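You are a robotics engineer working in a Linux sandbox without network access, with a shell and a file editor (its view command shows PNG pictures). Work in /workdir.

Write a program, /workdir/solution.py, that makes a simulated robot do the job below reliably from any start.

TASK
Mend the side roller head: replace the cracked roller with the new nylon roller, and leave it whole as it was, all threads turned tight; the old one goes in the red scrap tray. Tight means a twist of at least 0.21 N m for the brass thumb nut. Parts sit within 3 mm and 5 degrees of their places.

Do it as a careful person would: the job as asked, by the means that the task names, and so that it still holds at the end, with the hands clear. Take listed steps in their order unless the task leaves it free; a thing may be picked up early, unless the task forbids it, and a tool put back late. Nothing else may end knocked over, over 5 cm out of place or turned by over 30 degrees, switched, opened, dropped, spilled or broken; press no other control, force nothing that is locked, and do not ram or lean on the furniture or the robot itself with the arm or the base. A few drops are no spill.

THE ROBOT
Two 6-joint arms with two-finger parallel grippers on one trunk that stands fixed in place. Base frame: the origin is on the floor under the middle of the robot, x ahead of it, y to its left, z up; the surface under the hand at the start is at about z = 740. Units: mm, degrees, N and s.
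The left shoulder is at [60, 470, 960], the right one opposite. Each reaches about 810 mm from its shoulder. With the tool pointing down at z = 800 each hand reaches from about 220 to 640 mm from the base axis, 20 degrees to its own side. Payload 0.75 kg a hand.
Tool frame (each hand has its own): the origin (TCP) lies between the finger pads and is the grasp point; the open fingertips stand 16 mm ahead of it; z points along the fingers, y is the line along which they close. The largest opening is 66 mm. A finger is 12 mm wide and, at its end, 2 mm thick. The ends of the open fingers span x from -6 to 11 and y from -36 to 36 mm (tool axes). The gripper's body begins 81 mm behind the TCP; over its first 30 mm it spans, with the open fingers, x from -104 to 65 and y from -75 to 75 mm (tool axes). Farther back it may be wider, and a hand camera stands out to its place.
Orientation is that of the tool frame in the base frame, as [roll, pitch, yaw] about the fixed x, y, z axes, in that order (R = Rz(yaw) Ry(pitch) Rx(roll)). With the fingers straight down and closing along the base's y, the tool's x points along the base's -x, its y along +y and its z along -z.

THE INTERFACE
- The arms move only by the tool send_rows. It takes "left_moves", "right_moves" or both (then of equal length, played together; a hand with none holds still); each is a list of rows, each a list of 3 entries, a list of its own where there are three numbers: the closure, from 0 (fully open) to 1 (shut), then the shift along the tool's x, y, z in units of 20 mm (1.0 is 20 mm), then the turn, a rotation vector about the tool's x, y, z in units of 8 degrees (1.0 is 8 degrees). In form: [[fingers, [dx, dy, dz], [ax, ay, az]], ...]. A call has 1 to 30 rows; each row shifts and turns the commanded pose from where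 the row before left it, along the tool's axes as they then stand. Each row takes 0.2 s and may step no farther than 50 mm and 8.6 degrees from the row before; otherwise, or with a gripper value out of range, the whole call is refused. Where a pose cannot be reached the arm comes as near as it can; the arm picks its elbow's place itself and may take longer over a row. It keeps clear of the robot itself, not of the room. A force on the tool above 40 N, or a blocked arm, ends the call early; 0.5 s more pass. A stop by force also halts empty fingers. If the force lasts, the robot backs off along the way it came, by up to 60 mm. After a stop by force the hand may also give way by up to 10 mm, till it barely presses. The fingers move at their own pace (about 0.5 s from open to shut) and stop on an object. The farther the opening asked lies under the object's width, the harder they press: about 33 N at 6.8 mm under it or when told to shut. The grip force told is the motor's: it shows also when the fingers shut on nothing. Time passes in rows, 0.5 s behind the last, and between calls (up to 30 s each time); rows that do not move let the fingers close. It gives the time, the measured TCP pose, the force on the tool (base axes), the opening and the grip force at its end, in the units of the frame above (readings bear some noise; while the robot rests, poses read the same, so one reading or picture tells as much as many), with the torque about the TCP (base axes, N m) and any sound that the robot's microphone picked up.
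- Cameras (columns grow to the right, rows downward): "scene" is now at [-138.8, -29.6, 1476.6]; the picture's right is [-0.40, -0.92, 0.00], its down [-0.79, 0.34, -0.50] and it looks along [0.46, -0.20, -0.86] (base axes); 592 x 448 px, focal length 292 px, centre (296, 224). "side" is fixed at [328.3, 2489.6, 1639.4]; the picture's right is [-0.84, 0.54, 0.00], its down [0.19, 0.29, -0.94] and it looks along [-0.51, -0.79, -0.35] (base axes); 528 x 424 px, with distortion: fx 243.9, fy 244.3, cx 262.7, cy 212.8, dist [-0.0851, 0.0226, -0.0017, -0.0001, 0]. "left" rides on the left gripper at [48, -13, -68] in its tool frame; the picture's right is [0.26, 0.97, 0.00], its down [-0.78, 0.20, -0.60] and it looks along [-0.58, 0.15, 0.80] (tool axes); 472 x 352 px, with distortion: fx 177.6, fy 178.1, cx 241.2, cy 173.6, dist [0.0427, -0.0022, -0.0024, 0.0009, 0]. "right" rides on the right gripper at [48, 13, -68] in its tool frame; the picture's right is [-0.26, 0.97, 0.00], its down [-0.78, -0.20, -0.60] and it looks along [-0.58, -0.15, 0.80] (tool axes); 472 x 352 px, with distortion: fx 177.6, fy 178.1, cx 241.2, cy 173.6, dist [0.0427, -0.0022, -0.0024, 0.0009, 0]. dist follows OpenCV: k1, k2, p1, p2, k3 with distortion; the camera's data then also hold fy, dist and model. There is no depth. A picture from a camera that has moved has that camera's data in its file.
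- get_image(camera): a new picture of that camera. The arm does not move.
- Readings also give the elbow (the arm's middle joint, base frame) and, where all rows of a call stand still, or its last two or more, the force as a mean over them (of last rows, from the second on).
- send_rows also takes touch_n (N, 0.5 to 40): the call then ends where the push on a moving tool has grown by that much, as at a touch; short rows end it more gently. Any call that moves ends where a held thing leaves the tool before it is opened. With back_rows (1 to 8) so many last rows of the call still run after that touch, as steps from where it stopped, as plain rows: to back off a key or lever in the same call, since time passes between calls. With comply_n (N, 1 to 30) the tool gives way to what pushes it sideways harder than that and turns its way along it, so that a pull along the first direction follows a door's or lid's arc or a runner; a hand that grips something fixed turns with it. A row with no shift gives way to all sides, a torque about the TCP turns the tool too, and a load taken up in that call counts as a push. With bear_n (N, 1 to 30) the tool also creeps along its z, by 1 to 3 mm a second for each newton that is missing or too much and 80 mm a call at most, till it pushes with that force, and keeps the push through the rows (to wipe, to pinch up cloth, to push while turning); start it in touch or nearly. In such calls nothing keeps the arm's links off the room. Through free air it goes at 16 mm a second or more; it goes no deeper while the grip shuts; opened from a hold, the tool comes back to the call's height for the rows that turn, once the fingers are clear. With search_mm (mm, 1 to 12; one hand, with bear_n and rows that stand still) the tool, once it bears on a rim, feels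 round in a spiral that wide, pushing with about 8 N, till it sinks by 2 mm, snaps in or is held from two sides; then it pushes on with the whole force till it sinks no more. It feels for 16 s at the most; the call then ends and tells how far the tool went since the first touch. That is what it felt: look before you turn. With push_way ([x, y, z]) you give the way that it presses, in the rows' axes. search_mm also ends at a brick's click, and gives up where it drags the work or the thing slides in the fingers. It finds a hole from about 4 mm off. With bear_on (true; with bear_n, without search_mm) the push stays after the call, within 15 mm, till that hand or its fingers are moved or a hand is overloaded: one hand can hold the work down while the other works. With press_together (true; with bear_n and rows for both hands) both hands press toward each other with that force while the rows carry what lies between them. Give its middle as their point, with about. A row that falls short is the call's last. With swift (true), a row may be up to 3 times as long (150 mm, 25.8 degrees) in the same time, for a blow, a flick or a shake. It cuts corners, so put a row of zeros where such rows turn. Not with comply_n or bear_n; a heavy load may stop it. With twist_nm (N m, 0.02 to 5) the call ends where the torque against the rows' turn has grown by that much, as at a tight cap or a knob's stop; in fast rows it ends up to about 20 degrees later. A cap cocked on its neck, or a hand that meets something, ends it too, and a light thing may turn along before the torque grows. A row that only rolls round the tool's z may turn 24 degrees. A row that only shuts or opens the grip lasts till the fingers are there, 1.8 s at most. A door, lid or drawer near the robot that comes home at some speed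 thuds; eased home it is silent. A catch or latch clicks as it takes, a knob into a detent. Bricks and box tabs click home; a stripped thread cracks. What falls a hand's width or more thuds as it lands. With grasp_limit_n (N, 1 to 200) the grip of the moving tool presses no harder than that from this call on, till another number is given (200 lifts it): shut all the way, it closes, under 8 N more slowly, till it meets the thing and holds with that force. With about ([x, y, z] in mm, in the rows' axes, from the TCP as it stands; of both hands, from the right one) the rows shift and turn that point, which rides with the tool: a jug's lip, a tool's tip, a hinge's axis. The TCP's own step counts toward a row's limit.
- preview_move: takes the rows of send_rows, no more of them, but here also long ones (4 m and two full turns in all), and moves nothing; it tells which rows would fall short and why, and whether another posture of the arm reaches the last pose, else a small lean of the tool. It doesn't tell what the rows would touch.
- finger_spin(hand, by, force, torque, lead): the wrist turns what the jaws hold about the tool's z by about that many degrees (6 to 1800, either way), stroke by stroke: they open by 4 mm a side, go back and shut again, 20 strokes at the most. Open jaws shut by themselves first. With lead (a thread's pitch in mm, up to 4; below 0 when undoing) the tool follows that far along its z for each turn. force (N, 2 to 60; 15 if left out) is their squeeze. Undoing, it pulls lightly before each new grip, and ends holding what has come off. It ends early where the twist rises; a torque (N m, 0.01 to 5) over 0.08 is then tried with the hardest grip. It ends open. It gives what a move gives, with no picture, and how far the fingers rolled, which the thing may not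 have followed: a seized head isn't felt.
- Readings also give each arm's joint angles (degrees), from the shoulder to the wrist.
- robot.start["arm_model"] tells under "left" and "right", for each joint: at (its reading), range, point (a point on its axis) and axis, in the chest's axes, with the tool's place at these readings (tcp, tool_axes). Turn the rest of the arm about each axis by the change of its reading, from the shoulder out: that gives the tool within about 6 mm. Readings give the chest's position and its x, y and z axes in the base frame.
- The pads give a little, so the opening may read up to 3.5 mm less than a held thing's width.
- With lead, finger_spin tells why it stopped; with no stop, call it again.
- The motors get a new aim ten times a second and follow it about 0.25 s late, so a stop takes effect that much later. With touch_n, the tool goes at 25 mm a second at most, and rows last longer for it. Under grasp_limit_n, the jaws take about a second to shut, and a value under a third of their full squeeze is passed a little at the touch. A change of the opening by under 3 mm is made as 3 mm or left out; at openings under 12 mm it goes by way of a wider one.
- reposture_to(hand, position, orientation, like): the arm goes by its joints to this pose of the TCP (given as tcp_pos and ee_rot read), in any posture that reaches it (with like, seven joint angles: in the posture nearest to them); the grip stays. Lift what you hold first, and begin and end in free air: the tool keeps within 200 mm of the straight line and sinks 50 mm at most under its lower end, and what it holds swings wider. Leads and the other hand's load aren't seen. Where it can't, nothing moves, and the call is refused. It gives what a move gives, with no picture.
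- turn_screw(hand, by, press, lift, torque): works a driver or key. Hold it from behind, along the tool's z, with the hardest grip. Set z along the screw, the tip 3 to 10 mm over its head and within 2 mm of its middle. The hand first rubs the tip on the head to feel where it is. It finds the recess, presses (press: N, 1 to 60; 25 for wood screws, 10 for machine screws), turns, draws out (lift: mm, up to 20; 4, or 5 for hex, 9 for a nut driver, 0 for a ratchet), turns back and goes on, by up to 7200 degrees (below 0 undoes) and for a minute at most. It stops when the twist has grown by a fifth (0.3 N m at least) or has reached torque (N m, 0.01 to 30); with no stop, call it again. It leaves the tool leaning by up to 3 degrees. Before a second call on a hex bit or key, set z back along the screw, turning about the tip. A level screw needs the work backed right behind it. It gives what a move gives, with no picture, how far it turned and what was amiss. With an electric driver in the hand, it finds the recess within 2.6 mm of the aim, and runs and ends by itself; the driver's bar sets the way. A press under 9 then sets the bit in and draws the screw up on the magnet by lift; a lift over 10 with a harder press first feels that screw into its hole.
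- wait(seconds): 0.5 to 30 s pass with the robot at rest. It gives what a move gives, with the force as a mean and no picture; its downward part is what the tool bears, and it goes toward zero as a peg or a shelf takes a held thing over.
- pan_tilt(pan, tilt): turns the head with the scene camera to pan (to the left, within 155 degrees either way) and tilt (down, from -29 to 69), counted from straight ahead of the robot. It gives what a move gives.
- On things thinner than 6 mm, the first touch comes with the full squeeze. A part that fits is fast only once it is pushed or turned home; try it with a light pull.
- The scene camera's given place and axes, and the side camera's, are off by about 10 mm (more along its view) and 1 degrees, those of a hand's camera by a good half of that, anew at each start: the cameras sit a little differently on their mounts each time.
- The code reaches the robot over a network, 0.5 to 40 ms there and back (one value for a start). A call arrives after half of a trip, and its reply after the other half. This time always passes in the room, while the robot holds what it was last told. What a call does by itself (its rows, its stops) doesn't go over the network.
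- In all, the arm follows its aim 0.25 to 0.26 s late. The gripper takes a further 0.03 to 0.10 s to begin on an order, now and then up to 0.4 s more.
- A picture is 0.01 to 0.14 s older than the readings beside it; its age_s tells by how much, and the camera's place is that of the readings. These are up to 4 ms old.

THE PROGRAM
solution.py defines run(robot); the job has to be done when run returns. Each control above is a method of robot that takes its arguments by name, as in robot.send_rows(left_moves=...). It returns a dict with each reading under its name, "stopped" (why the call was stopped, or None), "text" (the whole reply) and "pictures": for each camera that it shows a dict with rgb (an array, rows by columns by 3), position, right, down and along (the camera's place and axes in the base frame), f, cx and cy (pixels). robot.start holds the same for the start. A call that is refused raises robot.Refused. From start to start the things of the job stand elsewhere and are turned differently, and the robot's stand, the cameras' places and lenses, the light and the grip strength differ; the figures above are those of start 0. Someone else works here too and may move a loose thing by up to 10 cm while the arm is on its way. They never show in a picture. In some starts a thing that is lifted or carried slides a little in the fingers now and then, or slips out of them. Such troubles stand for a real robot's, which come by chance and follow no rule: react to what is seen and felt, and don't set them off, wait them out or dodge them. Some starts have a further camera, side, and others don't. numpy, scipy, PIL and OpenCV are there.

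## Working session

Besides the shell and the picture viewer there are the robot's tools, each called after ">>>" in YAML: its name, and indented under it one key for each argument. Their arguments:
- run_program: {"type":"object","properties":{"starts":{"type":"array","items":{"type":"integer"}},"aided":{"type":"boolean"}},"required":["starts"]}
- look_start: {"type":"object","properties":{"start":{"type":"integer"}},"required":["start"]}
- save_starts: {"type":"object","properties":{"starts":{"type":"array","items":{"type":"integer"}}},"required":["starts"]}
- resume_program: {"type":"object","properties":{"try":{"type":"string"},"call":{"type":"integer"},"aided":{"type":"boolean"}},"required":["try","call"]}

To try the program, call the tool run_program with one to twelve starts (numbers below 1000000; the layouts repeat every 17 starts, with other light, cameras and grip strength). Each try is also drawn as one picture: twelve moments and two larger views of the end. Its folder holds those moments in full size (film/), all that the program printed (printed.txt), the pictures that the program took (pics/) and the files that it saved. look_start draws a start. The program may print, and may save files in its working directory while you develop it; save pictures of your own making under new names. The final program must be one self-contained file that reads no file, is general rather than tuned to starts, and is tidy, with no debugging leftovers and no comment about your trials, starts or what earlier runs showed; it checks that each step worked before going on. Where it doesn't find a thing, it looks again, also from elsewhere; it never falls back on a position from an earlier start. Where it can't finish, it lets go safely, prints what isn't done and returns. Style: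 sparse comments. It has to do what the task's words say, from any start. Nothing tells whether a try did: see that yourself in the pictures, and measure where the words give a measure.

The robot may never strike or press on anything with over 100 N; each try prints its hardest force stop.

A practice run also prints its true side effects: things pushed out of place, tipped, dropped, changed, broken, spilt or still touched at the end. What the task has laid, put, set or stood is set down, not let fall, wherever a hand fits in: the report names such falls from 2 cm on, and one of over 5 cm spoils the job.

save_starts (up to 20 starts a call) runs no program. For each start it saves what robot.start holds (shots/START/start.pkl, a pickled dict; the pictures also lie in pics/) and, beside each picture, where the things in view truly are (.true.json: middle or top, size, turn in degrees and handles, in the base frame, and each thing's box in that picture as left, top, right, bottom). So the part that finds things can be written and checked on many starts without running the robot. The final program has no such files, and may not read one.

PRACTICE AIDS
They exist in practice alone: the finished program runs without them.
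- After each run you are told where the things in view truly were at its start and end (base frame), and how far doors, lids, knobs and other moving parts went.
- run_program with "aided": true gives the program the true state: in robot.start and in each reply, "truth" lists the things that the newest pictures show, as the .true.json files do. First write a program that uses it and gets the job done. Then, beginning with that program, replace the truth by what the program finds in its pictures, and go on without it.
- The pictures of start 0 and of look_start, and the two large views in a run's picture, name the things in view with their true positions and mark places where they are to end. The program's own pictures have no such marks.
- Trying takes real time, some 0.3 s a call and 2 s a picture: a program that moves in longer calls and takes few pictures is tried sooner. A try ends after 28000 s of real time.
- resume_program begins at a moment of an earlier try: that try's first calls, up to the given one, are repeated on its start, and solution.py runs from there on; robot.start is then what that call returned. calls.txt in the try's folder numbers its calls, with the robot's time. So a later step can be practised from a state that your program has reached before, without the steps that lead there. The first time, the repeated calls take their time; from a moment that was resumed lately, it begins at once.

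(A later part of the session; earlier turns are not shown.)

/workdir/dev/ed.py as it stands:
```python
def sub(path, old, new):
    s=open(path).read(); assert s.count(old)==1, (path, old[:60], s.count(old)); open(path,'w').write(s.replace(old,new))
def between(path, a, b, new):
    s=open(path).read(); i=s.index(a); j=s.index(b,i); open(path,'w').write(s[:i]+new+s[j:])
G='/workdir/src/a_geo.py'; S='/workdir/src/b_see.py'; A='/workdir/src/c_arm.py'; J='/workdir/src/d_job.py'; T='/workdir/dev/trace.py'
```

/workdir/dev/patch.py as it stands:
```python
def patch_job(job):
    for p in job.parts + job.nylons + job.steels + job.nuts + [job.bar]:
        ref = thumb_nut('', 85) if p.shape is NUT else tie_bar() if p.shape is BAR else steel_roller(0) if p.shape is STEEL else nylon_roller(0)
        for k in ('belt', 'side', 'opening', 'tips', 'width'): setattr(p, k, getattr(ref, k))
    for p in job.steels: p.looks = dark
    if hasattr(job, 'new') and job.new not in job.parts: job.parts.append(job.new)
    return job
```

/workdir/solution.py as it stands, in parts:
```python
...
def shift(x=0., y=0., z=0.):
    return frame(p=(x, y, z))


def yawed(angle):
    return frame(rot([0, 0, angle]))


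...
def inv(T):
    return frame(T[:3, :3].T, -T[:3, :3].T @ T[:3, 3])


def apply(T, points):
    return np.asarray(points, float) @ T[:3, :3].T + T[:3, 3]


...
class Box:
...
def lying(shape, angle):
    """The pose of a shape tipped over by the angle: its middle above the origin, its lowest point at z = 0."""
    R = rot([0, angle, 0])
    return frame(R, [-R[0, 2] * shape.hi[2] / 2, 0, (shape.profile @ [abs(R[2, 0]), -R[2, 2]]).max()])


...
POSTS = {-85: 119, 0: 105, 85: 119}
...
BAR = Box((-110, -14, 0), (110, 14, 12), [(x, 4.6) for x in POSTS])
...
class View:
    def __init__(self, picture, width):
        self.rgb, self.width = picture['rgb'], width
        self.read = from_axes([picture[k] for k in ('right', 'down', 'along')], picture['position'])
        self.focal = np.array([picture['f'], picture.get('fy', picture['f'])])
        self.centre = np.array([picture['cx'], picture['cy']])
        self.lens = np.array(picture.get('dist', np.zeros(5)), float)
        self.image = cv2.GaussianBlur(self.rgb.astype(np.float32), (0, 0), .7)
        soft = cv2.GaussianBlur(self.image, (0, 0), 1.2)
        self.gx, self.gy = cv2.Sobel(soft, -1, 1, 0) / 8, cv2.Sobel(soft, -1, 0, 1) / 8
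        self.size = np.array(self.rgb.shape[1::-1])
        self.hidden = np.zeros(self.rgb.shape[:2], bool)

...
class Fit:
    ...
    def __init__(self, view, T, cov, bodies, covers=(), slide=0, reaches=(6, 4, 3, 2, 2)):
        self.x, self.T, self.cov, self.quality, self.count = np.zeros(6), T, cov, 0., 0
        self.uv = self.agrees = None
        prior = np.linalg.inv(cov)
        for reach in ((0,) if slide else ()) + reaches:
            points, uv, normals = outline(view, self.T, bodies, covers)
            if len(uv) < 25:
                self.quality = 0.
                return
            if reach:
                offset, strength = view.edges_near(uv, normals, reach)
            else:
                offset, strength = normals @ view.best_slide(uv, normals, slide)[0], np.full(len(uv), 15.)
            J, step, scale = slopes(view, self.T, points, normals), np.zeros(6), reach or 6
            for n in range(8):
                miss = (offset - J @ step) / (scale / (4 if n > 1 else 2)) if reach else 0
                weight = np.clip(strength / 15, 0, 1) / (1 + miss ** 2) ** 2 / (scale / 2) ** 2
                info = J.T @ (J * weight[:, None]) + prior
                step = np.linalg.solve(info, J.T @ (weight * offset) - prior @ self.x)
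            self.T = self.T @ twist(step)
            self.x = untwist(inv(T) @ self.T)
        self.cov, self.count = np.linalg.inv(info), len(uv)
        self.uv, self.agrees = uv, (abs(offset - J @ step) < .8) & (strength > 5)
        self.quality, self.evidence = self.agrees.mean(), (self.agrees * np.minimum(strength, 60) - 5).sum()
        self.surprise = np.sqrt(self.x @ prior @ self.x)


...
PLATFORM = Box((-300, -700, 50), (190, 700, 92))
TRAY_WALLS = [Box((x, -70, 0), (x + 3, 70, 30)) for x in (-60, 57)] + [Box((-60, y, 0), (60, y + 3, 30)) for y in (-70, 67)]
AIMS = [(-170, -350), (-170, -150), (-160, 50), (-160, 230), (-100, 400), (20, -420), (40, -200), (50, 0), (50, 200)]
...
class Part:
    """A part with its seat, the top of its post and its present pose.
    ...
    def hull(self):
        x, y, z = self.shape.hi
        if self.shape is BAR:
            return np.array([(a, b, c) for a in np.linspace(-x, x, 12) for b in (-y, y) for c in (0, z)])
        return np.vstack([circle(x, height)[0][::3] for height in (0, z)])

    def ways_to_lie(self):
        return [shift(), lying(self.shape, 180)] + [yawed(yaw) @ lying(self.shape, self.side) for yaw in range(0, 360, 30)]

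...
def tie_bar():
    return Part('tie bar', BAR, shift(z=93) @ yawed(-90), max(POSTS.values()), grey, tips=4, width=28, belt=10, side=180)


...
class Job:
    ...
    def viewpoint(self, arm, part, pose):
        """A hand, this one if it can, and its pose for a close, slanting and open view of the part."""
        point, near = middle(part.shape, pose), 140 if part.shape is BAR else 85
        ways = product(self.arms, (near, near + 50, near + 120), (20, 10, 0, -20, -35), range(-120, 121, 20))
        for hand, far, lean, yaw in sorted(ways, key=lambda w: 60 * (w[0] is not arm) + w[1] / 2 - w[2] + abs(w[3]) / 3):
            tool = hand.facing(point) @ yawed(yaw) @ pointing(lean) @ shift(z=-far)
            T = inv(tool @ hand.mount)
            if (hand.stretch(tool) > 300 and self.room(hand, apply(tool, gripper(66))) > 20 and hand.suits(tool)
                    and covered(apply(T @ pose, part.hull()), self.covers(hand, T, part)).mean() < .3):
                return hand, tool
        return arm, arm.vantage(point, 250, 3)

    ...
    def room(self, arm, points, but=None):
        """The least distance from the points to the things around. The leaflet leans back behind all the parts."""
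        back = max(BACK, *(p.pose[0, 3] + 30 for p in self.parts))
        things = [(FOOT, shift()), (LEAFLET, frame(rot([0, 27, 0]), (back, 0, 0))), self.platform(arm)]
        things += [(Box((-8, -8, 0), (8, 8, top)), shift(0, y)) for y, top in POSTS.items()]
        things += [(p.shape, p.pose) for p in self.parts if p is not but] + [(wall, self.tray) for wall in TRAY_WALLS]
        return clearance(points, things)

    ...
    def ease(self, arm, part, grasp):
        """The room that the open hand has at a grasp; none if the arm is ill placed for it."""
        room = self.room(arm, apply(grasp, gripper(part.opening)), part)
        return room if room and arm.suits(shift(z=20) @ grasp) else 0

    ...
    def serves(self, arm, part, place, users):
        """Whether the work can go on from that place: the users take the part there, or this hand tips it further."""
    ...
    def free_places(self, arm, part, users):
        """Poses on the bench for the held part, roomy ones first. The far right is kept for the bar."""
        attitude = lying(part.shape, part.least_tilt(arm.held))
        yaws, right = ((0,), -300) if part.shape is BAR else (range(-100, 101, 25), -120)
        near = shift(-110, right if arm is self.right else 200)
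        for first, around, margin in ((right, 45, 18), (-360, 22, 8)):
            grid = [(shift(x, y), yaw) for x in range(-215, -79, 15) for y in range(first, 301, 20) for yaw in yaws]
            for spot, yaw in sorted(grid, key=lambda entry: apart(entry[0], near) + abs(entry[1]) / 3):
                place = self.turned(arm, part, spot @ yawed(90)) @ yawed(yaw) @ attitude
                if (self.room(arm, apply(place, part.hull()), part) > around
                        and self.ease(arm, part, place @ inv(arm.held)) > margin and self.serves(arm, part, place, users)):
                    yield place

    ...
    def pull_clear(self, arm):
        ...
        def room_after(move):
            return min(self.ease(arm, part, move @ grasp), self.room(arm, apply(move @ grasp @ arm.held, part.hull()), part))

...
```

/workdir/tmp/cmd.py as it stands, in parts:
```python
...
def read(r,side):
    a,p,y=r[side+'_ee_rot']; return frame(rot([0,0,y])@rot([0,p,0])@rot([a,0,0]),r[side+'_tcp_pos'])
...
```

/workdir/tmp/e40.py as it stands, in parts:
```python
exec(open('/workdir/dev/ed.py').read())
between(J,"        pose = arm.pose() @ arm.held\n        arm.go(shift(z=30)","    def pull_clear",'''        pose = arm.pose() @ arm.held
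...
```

```bash
cd /workdir && cat > tmp/e41.py <<'E'
exec(open('/workdir/dev/ed.py').read())
sub(J,"TRAY_WALLS = [Box((x, -70, 0), (x + 3, 70, 30)) for x in (-60, 57)] + [Box((-60, y, 0), (60, y + 3, 30)) for y in (-70, 67)]",
"TRAY_WALLS = ([Box((x, -70, 0), (x + 3, 70, 30)) for x in (-60, 57)]\n              + [Box((-60, y, 0), (60, y + 3, 30)) for y in (-70, 67)])")
sub(J,"        return [shift(), lying(self.shape, 180)] + [yawed(yaw) @ lying(self.shape, self.side) for yaw in range(0, 360, 30)]",
"        on_side = [yawed(yaw) @ lying(self.shape, self.side) for yaw in range(0, 360, 30)]\n        return [shift(), lying(self.shape, 180)] + on_side")
sub(J,"    return Part('tie bar', BAR, shift(z=93) @ yawed(-90), max(POSTS.values()), grey, tips=4, width=28, belt=10, side=180)",
"    seat = shift(z=93) @ yawed(-90)\n    return Part('tie bar', BAR, seat, max(POSTS.values()), grey, tips=4, width=28, belt=10, side=180)")
sub(J,"        for hand, far, lean, yaw in sorted(ways, key=lambda w: 60 * (w[0] is not arm) + w[1] / 2 - w[2] + abs(w[3]) / 3):",
"        ways = sorted(ways, key=lambda way: 60 * (way[0] is not arm) + way[1] / 2 - way[2] + abs(way[3]) / 3)\n        for hand, far, lean, yaw in ways:")
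sub(J,"and self.ease(arm, part, place @ inv(arm.held)) > margin and self.serves(arm, part, place, users)):",
"and self.ease(arm, part, place @ inv(arm.held)) > margin\n                        and self.serves(arm, part, place, users)):")
sub(J,"            return min(self.ease(arm, part, move @ grasp), self.room(arm, apply(move @ grasp @ arm.held, part.hull()), part))",
"            hull = apply(move @ grasp @ arm.held, part.hull())\n            return min(self.ease(arm, part, move @ grasp), self.room(arm, hull, part))")
sub(S,"self.rgb, self.width = picture['rgb'], width","self.rgb, self.width = picture['rgb'], width")
sub(S,"self.uv = self.agrees = None","self.uv = self.agrees = None")
E
python tmp/e41.py; cat src/*.py > solution.py; python -c "import ast;ast.parse(open('solution.py').read())"; cp solution.py tmp/solution_041.py; md5sum solution.py
```

```text
77068c71f3bab48686759bb79a148815  solution.py
```

>>> run_program:
  starts: [102,103,104,105,106,107,108,109,110,111,112,113]

```text
start 102: the program ran to its end; ended at 662 s after 284 calls; force stops 0; side effects: none; picture: runs/041_start102/film.png
truly, at the start (base frame, mm): nylon roller middle [450.0, 65.0, 784.0], turned -90.0 degrees; steel roller middle [450.0, 65.0, 818.0], turned -90.0 degrees; nylon roller middle [344.0, 52.0, 760.0], turned 110.0 degrees; steel roller middle [450.0, -20.0, 818.0], turned -90.0 degrees; nylon roller middle [450.0, -105.0, 784.0], turned -90.0 degrees; steel roller middle [450.0, -105.0, 818.0], turned -90.0 degrees; tie bar middle [450.0, -20.0, 839.0], turned -90.0 degrees; brass thumb nut middle [450.0, 65.0, 853.0], turned -90.0 degrees; brass thumb nut middle [450.0, -105.0, 853.0], turned -90.0 degrees; cracked roller middle [450.0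, -20.0, 784.0], turned -90.0 degrees; former scrap top [465.0, -295.0, 744.0], turned -90.0 degrees; red scrap tray middle [465.0, -295.0, 755.0], turned -90.0 degrees
truly, at the end (base frame, mm): nylon roller middle [450.0, 65.0, 784.0], turned -90.0 degrees; steel roller middle [450.0, 65.0, 818.0], turned -90.0 degrees; nylon roller middle [450.0, -20.0, 784.0], turned 96.0 degrees; steel roller middle [194.0, -84.0, 761.0], turned -159.0 degrees; nylon roller middle [450.0, -105.0, 784.0], turned -90.0 degrees; steel roller middle [450.0, -105.0, 818.0], turned -90.0 degrees; tie bar middle [341.0, -318.0, 746.0], turned -90.0 degrees; brass thumb nut middle [343.0, 178.0, 748.0], turned 142.0 degrees; cracked roller middle [467.0, -294.0, 764.0], turned -112.0 degrees; former scrap top [465.0, -295.0, 744.0], turned -90.0 degrees; hose spigot middle [433.0, 386.0, 765.0], turned -90.0 degrees; drain plug middle [443.0, 458.0, 765.0], turned -90.0 degrees; red scrap tray middle [465.0, -295.0, 755.0], turned -90.0 degrees; black thumb nut middle [510.0, 386.0, 756.0], turned 90.0 degrees; black thumb nut middle [510.0, 458.0, 756.0], turned 90.0 degrees; vent cap middle [573.0, 386.0, 757.0], turned 90.0 degrees
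Stopped because the steel roller lies where no hand can take it. Not done: refit the steel roller; refit the tie bar; refit and tighten the right thumb nut; refit and tighten the left thumb nut.

start 103: the program ran to its end; ended at 758 s after 411 calls; force stops 0; side effects: none; picture: runs/041_start103/film.png
truly, at the start (base frame, mm): nylon roller middle [450.0, 15.0, 784.0], turned -90.0 degrees; steel roller middle [450.0, 15.0, 818.0], turned -90.0 degrees; nylon roller middle [576.0, 161.0, 760.0], turned 5.0 degrees; steel roller middle [450.0, -70.0, 818.0], turned -90.0 degrees; nylon roller middle [450.0, -155.0, 784.0], turned -90.0 degrees; steel roller middle [450.0, -155.0, 818.0], turned -90.0 degrees; tie bar middle [450.0, -70.0, 839.0], turned -90.0 degrees; brass thumb nut middle [450.0, 15.0, 853.0], turned -90.0 degrees; brass thumb nut middle [450.0, -155.0, 853.0], turned -90.0 degrees; cracked roller middle [450.0, -70.0, 784.0], turned -90.0 degrees; former scrap top [465.0, -345.0, 744.0], turned -90.0 degrees; red scrap tray middle [465.0, -345.0, 755.0], turned -90.0 degrees; hose spigot middle [433.0, 336.0, 765.0], turned -90.0 degrees; drain plug middle [443.0, 408.0, 765.0], turned -90.0 degrees; vent cap middle [573.0, 336.0, 757.0], turned 90.0 degrees
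truly, at the end (base frame, mm): nylon roller middle [450.0, 15.0, 784.0], turned -90.0 degrees; steel roller middle [450.0, 15.0, 818.0], turned -90.0 degrees; nylon roller middle [450.0, -70.0, 784.0], turned -91.0 degrees; steel roller middle [450.0, -70.0, 818.0], turned -62.0 degrees; nylon roller middle [450.0, -155.0, 784.0], turned -90.0 degrees; steel roller middle [450.0, -155.0, 818.0], turned -90.0 degrees; tie bar middle [451.0, -69.0, 839.0], turned -90.0 degrees; brass thumb nut middle [450.0, 15.0, 853.0], turned 134.0 degrees; brass thumb nut middle [450.0, -155.0, 853.0], turned 178.0 degrees; cracked roller middle [467.0, -346.0, 764.0], turned -119.0 degrees; former scrap top [465.0, -345.0, 744.0], turned -90.0 degrees; red scrap tray middle [465.0, -345.0, 755.0], turned -90.0 degrees
The roller is replaced and the head is whole again.

start 104: the program ran to its end; ended at 926 s after 454 calls; force stops 0; side effects: none; picture: runs/041_start104/film.png
truly, at the start (base frame, mm): nylon roller middle [500.0, -35.0, 784.0], turned -90.0 degrees; steel roller middle [500.0, -35.0, 818.0], turned -90.0 degrees; nylon roller middle [403.0, 45.0, 760.0], turned -115.0 degrees; steel roller middle [500.0, -120.0, 818.0], turned -90.0 degrees; nylon roller middle [500.0, -205.0, 784.0], turned -90.0 degrees; steel roller middle [500.0, -205.0, 818.0], turned -90.0 degrees; tie bar middle [500.0, -120.0, 839.0], turned -90.0 degrees; brass thumb nut middle [500.0, -35.0, 853.0], turned -90.0 degrees; brass thumb nut middle [500.0, -205.0, 853.0], turned -90.0 degrees; cracked roller middle [500.0, -120.0, 784.0], turned -90.0 degrees; former scrap top [515.0, -395.0, 744.0], turned -90.0 degrees; hose spigot middle [483.0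, 286.0, 765.0], turned -90.0 degrees; black thumb nut middle [560.0, 286.0, 756.0], turned 90.0 degrees; red scrap tray middle [515.0, -395.0, 755.0], turned -90.0 degrees; drain plug middle [493.0, 358.0, 765.0], turned -90.0 degrees; roller leaflet middle [722.0, -66.0, 873.0], turned -94.0 degrees
truly, at the end (base frame, mm): nylon roller middle [500.0, -35.0, 784.0], turned -90.0 degrees; steel roller middle [500.0, -35.0, 818.0], turned -90.0 degrees; nylon roller middle [500.0, -120.0, 784.0], turned -132.0 degrees; steel roller middle [500.0, -120.0, 818.0], turned -96.0 degrees; nylon roller middle [500.0, -205.0, 784.0], turned -90.0 degrees; steel roller middle [500.0, -205.0, 818.0], turned -90.0 degrees; tie bar middle [500.0, -120.0, 839.0], turned -90.0 degrees; brass thumb nut middle [500.0, -35.0, 853.0], turned 131.0 degrees; brass thumb nut middle [500.0, -205.0, 853.0], turned 105.0 degrees; cracked roller middle [515.0, -395.0, 764.0], turned -123.0 degrees; former scrap top [515.0, -395.0, 744.0], turned -90.0 degrees; drain plug middle [493.0, 358.0, 765.0], turned -90.0 degrees; hose spigot middle [483.0, 286.0, 765.0], turned -90.0 degrees; red scrap tray middle [515.0, -395.0, 755.0], turned -90.0 degrees; black thumb nut middle [560.0, 358.0, 756.0], turned 90.0 degrees; float ball middle [623.0, 358.0, 769.0], turned 90.0 degrees
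The roller is replaced and the head is whole again.

start 105: the program ran to its end; ended at 750 s after 396 calls; force stops 0; side effects: none; picture: runs/041_start105/film.png
truly, at the start (base frame, mm): nylon roller middle [450.0, 15.0, 784.0], turned -90.0 degrees; steel roller middle [450.0, 15.0, 818.0], turned -90.0 degrees; nylon roller middle [286.0, 33.0, 760.0], turned 145.0 degrees; steel roller middle [450.0, -70.0, 818.0], turned -90.0 degrees; nylon roller middle [450.0, -155.0, 784.0], turned -90.0 degrees; steel roller middle [450.0, -155.0, 818.0], turned -90.0 degrees; tie bar middle [450.0, -70.0, 839.0], turned -90.0 degrees; brass thumb nut middle [450.0, 15.0, 853.0], turned -90.0 degrees; brass thumb nut middle [450.0, -155.0, 853.0], turned -90.0 degrees; cracked roller middle [450.0, -70.0, 784.0], turned -90.0 degrees; former scrap top [465.0, -345.0, 744.0], turned -90.0 degrees; red scrap tray middle [465.0, -345.0, 755.0], turned -90.0 degrees; hose spigot middle [433.0, 336.0, 765.0], turned -90.0 degrees
truly, at the end (base frame, mm): nylon roller middle [450.0, 15.0, 784.0], turned -90.0 degrees; steel roller middle [450.0, 15.0, 818.0], turned -90.0 degrees; nylon roller middle [450.0, -70.0, 784.0], turned 26.0 degrees; steel roller middle [450.0, -70.0, 818.0], turned -115.0 degrees; nylon roller middle [450.0, -155.0, 784.0], turned -90.0 degrees; steel roller middle [450.0, -155.0, 818.0], turned -90.0 degrees; tie bar middle [451.0, -69.0, 839.0], turned -90.0 degrees; brass thumb nut middle [450.0, 15.0, 853.0], turned -177.0 degrees; brass thumb nut middle [450.0, -155.0, 853.0], turned 168.0 degrees; cracked roller middle [466.0, -346.0, 764.0], turned -119.0 degrees; former scrap top [465.0, -345.0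, 744.0], turned -90.0 degrees; hose spigot middle [433.0, 336.0, 765.0], turned -90.0 degrees; red scrap tray middle [465.0, -345.0, 755.0], turned -90.0 degrees; float ball middle [573.0, 408.0, 769.0], turned 90.0 degrees
The roller is replaced and the head is whole again.

start 106: the program ran to its end; ended at 712 s after 421 calls; force stops 0; side effects: none; picture: runs/041_start106/film.png
truly, at the start (base frame, mm): nylon roller middle [450.0, 65.0, 784.0], turned -90.0 degrees; steel roller middle [450.0, 65.0, 818.0], turned -90.0 degrees; nylon roller middle [471.0, 290.0, 760.0], turned 99.0 degrees; steel roller middle [450.0, -20.0, 818.0], turned -90.0 degrees; nylon roller middle [450.0, -105.0, 784.0], turned -90.0 degrees; steel roller middle [450.0, -105.0, 818.0], turned -90.0 degrees; tie bar middle [450.0, -20.0, 839.0], turned -90.0 degrees; brass thumb nut middle [450.0, -105.0, 853.0], turned -90.0 degrees; cracked roller middle [450.0, -20.0, 784.0], turned -90.0 degrees; former scrap top [465.0, -295.0, 744.0], turned -90.0 degrees; red scrap tray middle [465.0, -295.0, 755.0], turned -90.0 degrees; hose spigot middle [433.0, 386.0, 765.0], turned -90.0 degrees; roller leaflet middle [730.0, -153.0, 873.0], turned -84.0 degrees; drain plug middle [443.0, 458.0, 765.0], turned -90.0 degrees
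truly, at the end (base frame, mm): nylon roller middle [450.0, 65.0, 784.0], turned -90.0 degrees; steel roller middle [450.0, 65.0, 818.0], turned -90.0 degrees; nylon roller middle [297.0, 79.0, 760.0], turned 64.0 degrees; steel roller middle [207.0, -20.0, 761.0], turned -4.0 degrees; nylon roller middle [450.0, -105.0, 784.0], turned -90.0 degrees; steel roller middle [450.0, -105.0, 818.0], turned -90.0 degrees; tie bar middle [341.0, -319.0, 746.0], turned -90.0 degrees; brass thumb nut middle [339.0, 181.0, 748.0], turned 144.0 degrees; cracked roller middle [450.0, -20.0, 784.0], turned -90.0 degrees; former scrap top [465.0, -295.0, 744.0], turned -90.0 degrees; hose spigot middle [433.0, 386.0, 765.0], turned -90.0 degrees; red scrap tray middle [465.0, -295.0, 755.0], turned -90.0 degrees; black thumb nut middle [510.0, 386.0, 756.0], turned 90.0 degrees; black thumb nut middle [510.0, 458.0, 756.0], turned 90.0 degrees; float ball middle [573.0, 458.0, 769.0], turned 90.0 degrees
Stopped because there is no room on the bench for the steel roller. Not done: take off the steel roller; put the cracked roller in the scrap tray; fit the new roller; refit the steel roller; refit the tie bar; refit and tighten the right thumb nut; refit and tighten the left thumb nut.

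start 107: the program ran to its end; ended at 759 s after 421 calls; force stops 0; side effects: none; picture: runs/041_start107/film.png
truly, at the start (base frame, mm): nylon roller middle [450.0, -85.0, 784.0], turned -90.0 degrees; steel roller middle [450.0, -85.0, 818.0], turned -90.0 degrees; nylon roller middle [338.0, 68.0, 760.0], turned -166.0 degrees; steel roller middle [450.0, -170.0, 818.0], turned -90.0 degrees; nylon roller middle [450.0, -255.0, 784.0], turned -90.0 degrees; steel roller middle [450.0, -255.0, 818.0], turned -90.0 degrees; tie bar middle [450.0, -170.0, 839.0], turned -90.0 degrees; brass thumb nut middle [450.0, -85.0, 853.0], turned -90.0 degrees; brass thumb nut middle [450.0, -255.0, 853.0], turned -90.0 degrees; cracked roller middle [450.0, -170.0, 784.0], turned -90.0 degrees; former scrap top [465.0, -445.0, 744.0], turned -90.0 degrees; red scrap tray middle [465.0, -445.0, 755.0], turned -90.0 degrees; hose spigot middle [433.0, 236.0, 765.0], turned -90.0 degrees
truly, at the end (base frame, mm): nylon roller middle [450.0, -85.0, 784.0], turned -90.0 degrees; steel roller middle [450.0, -85.0, 818.0], turned -90.0 degrees; nylon roller middle [450.0, -170.0, 784.0], turned 166.0 degrees; steel roller middle [450.0, -170.0, 818.0], turned -69.0 degrees; nylon roller middle [450.0, -255.0, 784.0], turned -90.0 degrees; steel roller middle [450.0, -255.0, 818.0], turned -90.0 degrees; tie bar middle [451.0, -169.0, 839.0], turned -90.0 degrees; brass thumb nut middle [450.0, -85.0, 853.0], turned -28.0 degrees; brass thumb nut middle [450.0, -255.0, 853.0], turned 142.0 degrees; cracked roller middle [466.0, -446.0, 764.0], turned -132.0 degrees; former scrap top [465.0, -445.0, 744.0], turned -90.0 degrees; drain plug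 middle [443.0, 308.0, 765.0], turned -90.0 degrees; hose spigot middle [433.0, 236.0, 765.0], turned -90.0 degrees; red scrap tray middle [465.0, -445.0, 755.0], turned -90.0 degrees; float ball middle [573.0, 308.0, 769.0], turned 90.0 degrees; filter lid middle [590.0, 540.0, 803.0], turned -90.0 degrees
The roller is replaced and the head is whole again.

start 108: the program ran to its end; ended at 840 s after 431 calls; force stops 0; side effects: none; picture: runs/041_start108/film.png
truly, at the start (base frame, mm): nylon roller middle [450.0, 15.0, 784.0], turned -90.0 degrees; steel roller middle [450.0, 15.0, 818.0], turned -90.0 degrees; nylon roller middle [617.0, 103.0, 760.0], turned 130.0 degrees; steel roller middle [450.0, -70.0, 818.0], turned -90.0 degrees; nylon roller middle [450.0, -155.0, 784.0], turned -90.0 degrees; steel roller middle [450.0, -155.0, 818.0], turned -90.0 degrees; tie bar middle [450.0, -70.0, 839.0], turned -90.0 degrees; brass thumb nut middle [450.0, 15.0, 853.0], turned -90.0 degrees; brass thumb nut middle [450.0, -155.0, 853.0], turned -90.0 degrees; cracked roller middle [450.0, -70.0, 784.0], turned -90.0 degrees; former scrap top [465.0, -345.0, 744.0], turned -90.0 degrees; red scrap tray middle [465.0, -345.0, 755.0], turned -90.0 degrees
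truly, at the end (base frame, mm): nylon roller middle [450.0, 15.0, 784.0], turned -90.0 degrees; steel roller middle [450.0, 15.0, 818.0], turned -90.0 degrees; nylon roller middle [450.0, -70.0, 784.0], turned 161.0 degrees; steel roller middle [450.0, -69.0, 818.0], turned -64.0 degrees; nylon roller middle [450.0, -155.0, 784.0], turned -90.0 degrees; steel roller middle [450.0, -155.0, 818.0], turned -90.0 degrees; tie bar middle [450.0, -69.0, 839.0], turned -90.0 degrees; brass thumb nut middle [450.0, 15.0, 853.0], turned -179.0 degrees; brass thumb nut middle [450.0, -155.0, 853.0], turned -178.0 degrees; cracked roller middle [468.0, -344.0, 764.0], turned -119.0 degrees; former scrap top [465.0, -345.0, 744.0], turned -90.0 degrees; red scrap tray middle [465.0, -345.0, 755.0], turned -90.0 degrees; black thumb nut middle [510.0, 336.0, 756.0], turned 90.0 degrees; black thumb nut middle [510.0, 408.0, 756.0], turned 90.0 degrees; float ball middle [573.0, 408.0, 769.0], turned 90.0 degrees
The roller is replaced and the head is whole again.

start 109: the program ran to its end; ended at 1074 s after 502 calls; force stops 0; side effects: none; picture: runs/041_start109/film.png
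truly, at the start (base frame, mm): nylon roller middle [500.0, 15.0, 784.0], turned -90.0 degrees; steel roller middle [500.0, 15.0, 818.0], turned -90.0 degrees; nylon roller middle [378.0, 53.0, 760.0], turned 25.0 degrees; nylon roller middle [500.0, -155.0, 784.0], turned -90.0 degrees; steel roller middle [500.0, -155.0, 818.0], turned -90.0 degrees; tie bar middle [500.0, -70.0, 839.0], turned -90.0 degrees; brass thumb nut middle [500.0, 15.0, 853.0], turned -90.0 degrees; brass thumb nut middle [500.0, -155.0, 853.0], turned -90.0 degrees; cracked roller middle [500.0, -70.0, 784.0], turned -90.0 degrees; former scrap top [515.0, -345.0, 744.0], turned -90.0 degrees
truly, at the end (base frame, mm): nylon roller middle [500.0, 15.0, 784.0], turned -90.0 degrees; steel roller middle [500.0, 15.0, 818.0], turned -90.0 degrees; nylon roller middle [500.0, -70.0, 784.0], turned 4.0 degrees; steel roller middle [500.0, -70.0, 818.0], turned -93.0 degrees; nylon roller middle [500.0, -155.0, 784.0], turned -90.0 degrees; steel roller middle [500.0, -155.0, 818.0], turned -90.0 degrees; tie bar middle [500.0, -70.0, 839.0], turned -90.0 degrees; brass thumb nut middle [500.0, 15.0, 853.0], turned 73.0 degrees; brass thumb nut middle [500.0, -155.0, 853.0], turned -134.0 degrees; cracked roller middle [517.0, -344.0, 764.0], turned -119.0 degrees; former scrap top [515.0, -345.0, 744.0], turned -90.0 degrees; red scrap tray middle [515.0, -345.0, 755.0], turned -90.0 degrees
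The roller is replaced and the head is whole again.

start 110: the program ran to its end; ended at 738 s after 399 calls; force stops 0; side effects: none; picture: runs/041_start110/film.png
truly, at the start (base frame, mm): nylon roller middle [450.0, 65.0, 784.0], turned -90.0 degrees; steel roller middle [450.0, 65.0, 818.0], turned -90.0 degrees; nylon roller middle [304.0, -39.0, 760.0], turned 97.0 degrees; steel roller middle [450.0, -20.0, 818.0], turned -90.0 degrees; nylon roller middle [450.0, -105.0, 784.0], turned -90.0 degrees; steel roller middle [450.0, -105.0, 818.0], turned -90.0 degrees; tie bar middle [450.0, -20.0, 839.0], turned -90.0 degrees; brass thumb nut middle [450.0, 65.0, 853.0], turned -90.0 degrees; brass thumb nut middle [450.0, -105.0, 853.0], turned -90.0 degrees; cracked roller middle [450.0, -20.0, 784.0], turned -90.0 degrees; former scrap top [465.0, -295.0, 744.0], turned -90.0 degrees; red scrap tray middle [465.0, -295.0, 755.0], turned -90.0 degrees; hose spigot middle [433.0, 386.0, 765.0], turned -90.0 degrees; black thumb nut middle [510.0, 386.0, 756.0], turned 90.0 degrees
truly, at the end (base frame, mm): nylon roller middle [450.0, 65.0, 784.0], turned -90.0 degrees; steel roller middle [450.0, 65.0, 818.0], turned -90.0 degrees; nylon roller middle [450.0, -20.0, 784.0], turned 90.0 degrees; steel roller middle [450.0, -20.0, 818.0], turned -86.0 degrees; nylon roller middle [450.0, -105.0, 784.0], turned -90.0 degrees; steel roller middle [450.0, -105.0, 818.0], turned -90.0 degrees; tie bar middle [450.0, -20.0, 839.0], turned -90.0 degrees; brass thumb nut middle [450.0, 65.0, 853.0], turned 120.0 degrees; brass thumb nut middle [450.0, -105.0, 853.0], turned 166.0 degrees; cracked roller middle [466.0, -294.0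, 764.0], turned -114.0 degrees; former scrap top [465.0, -295.0, 744.0], turned -90.0 degrees; hose spigot middle [433.0, 386.0, 765.0], turned -90.0 degrees; drain plug middle [443.0, 458.0, 765.0], turned -90.0 degrees; red scrap tray middle [465.0, -295.0, 755.0], turned -90.0 degrees; black thumb nut middle [510.0, 386.0, 756.0], turned 90.0 degrees; black thumb nut middle [510.0, 458.0, 756.0], turned 90.0 degrees
The roller is replaced and the head is whole again.

start 111: the program ran to its end; ended at 962 s after 508 calls; force stops 0; side effects: none; picture: runs/041_start111/film.png
truly, at the start (base frame, mm): nylon roller middle [450.0, 65.0, 784.0], turned -90.0 degrees; steel roller middle [450.0, 65.0, 818.0], turned -90.0 degrees; nylon roller middle [483.0, 229.0, 760.0], turned -70.0 degrees; steel roller middle [450.0, -20.0, 818.0], turned -90.0 degrees; nylon roller middle [450.0, -105.0, 784.0], turned -90.0 degrees; steel roller middle [450.0, -105.0, 818.0], turned -90.0 degrees; tie bar middle [450.0, -20.0, 839.0], turned -90.0 degrees; brass thumb nut middle [450.0, 65.0, 853.0], turned -90.0 degrees; brass thumb nut middle [450.0, -105.0, 853.0], turned -90.0 degrees; cracked roller middle [450.0, -20.0, 784.0], turned -90.0 degrees; former scrap top [465.0, -295.0, 744.0], turned -90.0 degrees; red scrap tray middle [465.0, -295.0, 755.0], turned -90.0 degrees; roller leaflet middle [663.0, 23.0, 873.0], turned -86.0 degrees; hose spigot middle [433.0, 386.0, 765.0], turned -90.0 degrees
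truly, at the end (base frame, mm): nylon roller middle [450.0, 65.0, 784.0], turned -90.0 degrees; steel roller middle [450.0, 65.0, 818.0], turned -90.0 degrees; nylon roller middle [299.0, 76.0, 760.0], turned -100.0 degrees; steel roller middle [450.0, -20.0, 818.0], turned -90.0 degrees; nylon roller middle [450.0, -105.0, 784.0], turned -90.0 degrees; steel roller middle [450.0, -105.0, 818.0], turned -90.0 degrees; tie bar middle [320.0, -108.0, 754.0], turned -87.0 degrees; brass thumb nut middle [341.0, 179.0, 748.0], turned 143.0 degrees; cracked roller middle [450.0, -20.0, 784.0], turned -90.0 degrees; former scrap top [465.0, -295.0, 744.0], turned -90.0 degrees; hose spigot middle [433.0, 386.0, 765.0], turned -90.0 degrees; drain plug middle [442.0, 458.0, 765.0], turned -90.0 degrees; red scrap tray middle [465.0, -295.0, 755.0], turned -90.0 degrees; black thumb nut middle [510.0, 386.0, 756.0], turned 90.0 degrees; black thumb nut middle [510.0, 458.0, 756.0], turned 90.0 degrees; vent cap middle [573.0, 386.0, 757.0], turned 90.0 degrees
Stopped because the tie bar does not come to stand within reach. Not done: take off the tie bar; take off the steel roller; put the cracked roller in the scrap tray; fit the new roller; refit the steel roller; refit the tie bar; refit and tighten the right thumb nut; refit and tighten the left thumb nut.

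start 112: the program ran to its end; ended at 732 s after 405 calls; force stops 0; side effects: none; picture: runs/041_start112/film.png
truly, at the start (base frame, mm): nylon roller middle [450.0, 15.0, 784.0], turned -90.0 degrees; steel roller middle [450.0, 15.0, 818.0], turned -90.0 degrees; nylon roller middle [303.0, 232.0, 760.0], turned 49.0 degrees; steel roller middle [450.0, -70.0, 818.0], turned -90.0 degrees; nylon roller middle [450.0, -155.0, 784.0], turned -90.0 degrees; steel roller middle [450.0, -155.0, 818.0], turned -90.0 degrees; tie bar middle [450.0, -70.0, 839.0], turned -90.0 degrees; brass thumb nut middle [450.0, 15.0, 853.0], turned -90.0 degrees; brass thumb nut middle [450.0, -155.0, 853.0], turned -90.0 degrees; cracked roller middle [450.0, -70.0, 784.0], turned -90.0 degrees; former scrap top [465.0, -345.0, 744.0], turned -90.0 degrees; hose spigot middle [433.0, 336.0, 765.0], turned -90.0 degrees; black thumb nut middle [510.0, 336.0, 756.0], turned 90.0 degrees; red scrap tray middle [465.0, -345.0, 755.0], turned -90.0 degrees; drain plug middle [443.0, 408.0, 765.0], turned -90.0 degrees; vent cap middle [573.0, 336.0, 757.0], turned 90.0 degrees
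truly, at the end (base frame, mm): nylon roller middle [450.0, 15.0, 784.0], turned -90.0 degrees; steel roller middle [450.0, 15.0, 818.0], turned -90.0 degrees; nylon roller middle [450.0, -70.0, 784.0], turned 9.0 degrees; steel roller middle [450.0, -70.0, 818.0], turned -116.0 degrees; nylon roller middle [450.0, -155.0, 784.0], turned -90.0 degrees; steel roller middle [450.0, -155.0, 818.0], turned -90.0 degrees; tie bar middle [450.0, -70.0, 839.0], turned -90.0 degrees; brass thumb nut middle [450.0, 15.0, 853.0], turned 142.0 degrees; brass thumb nut middle [450.0, -155.0, 853.0], turned 178.0 degrees; cracked roller middle [466.0, -345.0, 764.0], turned -118.0 degrees; former scrap top [465.0, -345.0, 744.0], turned -90.0 degrees; hose spigot middle [433.0, 336.0, 765.0], turned -90.0 degrees; drain plug middle [443.0, 408.0, 765.0], turned -90.0 degrees; red scrap tray middle [465.0, -345.0, 755.0], turned -90.0 degrees; black thumb nut middle [510.0, 336.0, 756.0], turned 90.0 degrees; black thumb nut middle [510.0, 408.0, 756.0], turned 90.0 degrees
The roller is replaced and the head is whole again.

start 113: the program ran to its end; ended at 705 s after 387 calls; force stops 0; side effects: none; picture: runs/041_start113/film.png
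truly, at the start (base frame, mm): nylon roller middle [450.0, 65.0, 784.0], turned -90.0 degrees; steel roller middle [450.0, 65.0, 818.0], turned -90.0 degrees; nylon roller middle [350.0, 74.0, 760.0], turned 55.0 degrees; steel roller middle [450.0, -20.0, 818.0], turned -90.0 degrees; nylon roller middle [450.0, -105.0, 784.0], turned -90.0 degrees; steel roller middle [450.0, -105.0, 818.0], turned -90.0 degrees; tie bar middle [450.0, -20.0, 839.0], turned -90.0 degrees; brass thumb nut middle [450.0, 65.0, 853.0], turned -90.0 degrees; brass thumb nut middle [450.0, -105.0, 853.0], turned -90.0 degrees; cracked roller middle [450.0, -20.0, 784.0], turned -90.0 degrees; former scrap top [465.0, -295.0, 744.0], turned -90.0 degrees; red scrap tray middle [465.0, -295.0, 755.0], turned -90.0 degrees; hose spigot middle [433.0, 386.0, 765.0], turned -90.0 degrees; black thumb nut middle [510.0, 386.0, 756.0], turned 90.0 degrees; drain plug middle [443.0, 458.0, 765.0], turned -90.0 degrees
truly, at the end (base frame, mm): nylon roller middle [450.0, 65.0, 784.0], turned -90.0 degrees; steel roller middle [450.0, 65.0, 818.0], turned -90.0 degrees; nylon roller middle [450.0, -20.0, 784.0], turned 41.0 degrees; steel roller middle [450.0, -20.0, 818.0], turned -87.0 degrees; nylon roller middle [450.0, -105.0, 784.0], turned -90.0 degrees; steel roller middle [450.0, -105.0, 818.0], turned -90.0 degrees; tie bar middle [450.0, -20.0, 839.0], turned -90.0 degrees; brass thumb nut middle [450.0, 65.0, 853.0], turned 134.0 degrees; brass thumb nut middle [450.0, -105.0, 853.0], turned 168.0 degrees; cracked roller middle [467.0, -294.0, 764.0], turned -112.0 degrees; former scrap top [465.0, -295.0, 744.0], turned -90.0 degrees; hose spigot middle [433.0, 386.0, 765.0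], turned -90.0 degrees; red scrap tray middle [465.0, -295.0, 755.0], turned -90.0 degrees; float ball middle [573.0, 458.0, 769.0], turned 90.0 degrees
The roller is replaced and the head is whole again.
```

```bash
cd /workdir; ls; ls tries 2>/dev/null | tail -20; md5sum solution.py; wc -l src/*.py; cat mk.sh
```

```text
dev
mk.sh
pics
runs
shots
solution.py
src
start0
tmp
77068c71f3bab48686759bb79a148815  solution.py
  226 src/a_geo.py
  242 src/b_see.py
  268 src/c_arm.py
  869 src/d_job.py
 1605 total
#!/bin/bash
# mk.sh "run prefixes to resume from" [until]
cd /workdir; cat src/*.py dev/harness.py dev/patch.py dev/trace.py > solution.py
echo "FROM,STEP,CALL0,UNTIL='$1',0,0,${2:-12}" >> solution.py
python -m pyflakes solution.py 2>/dev/null | head; python -c "import ast;ast.parse(open('solution.py').read())"
```

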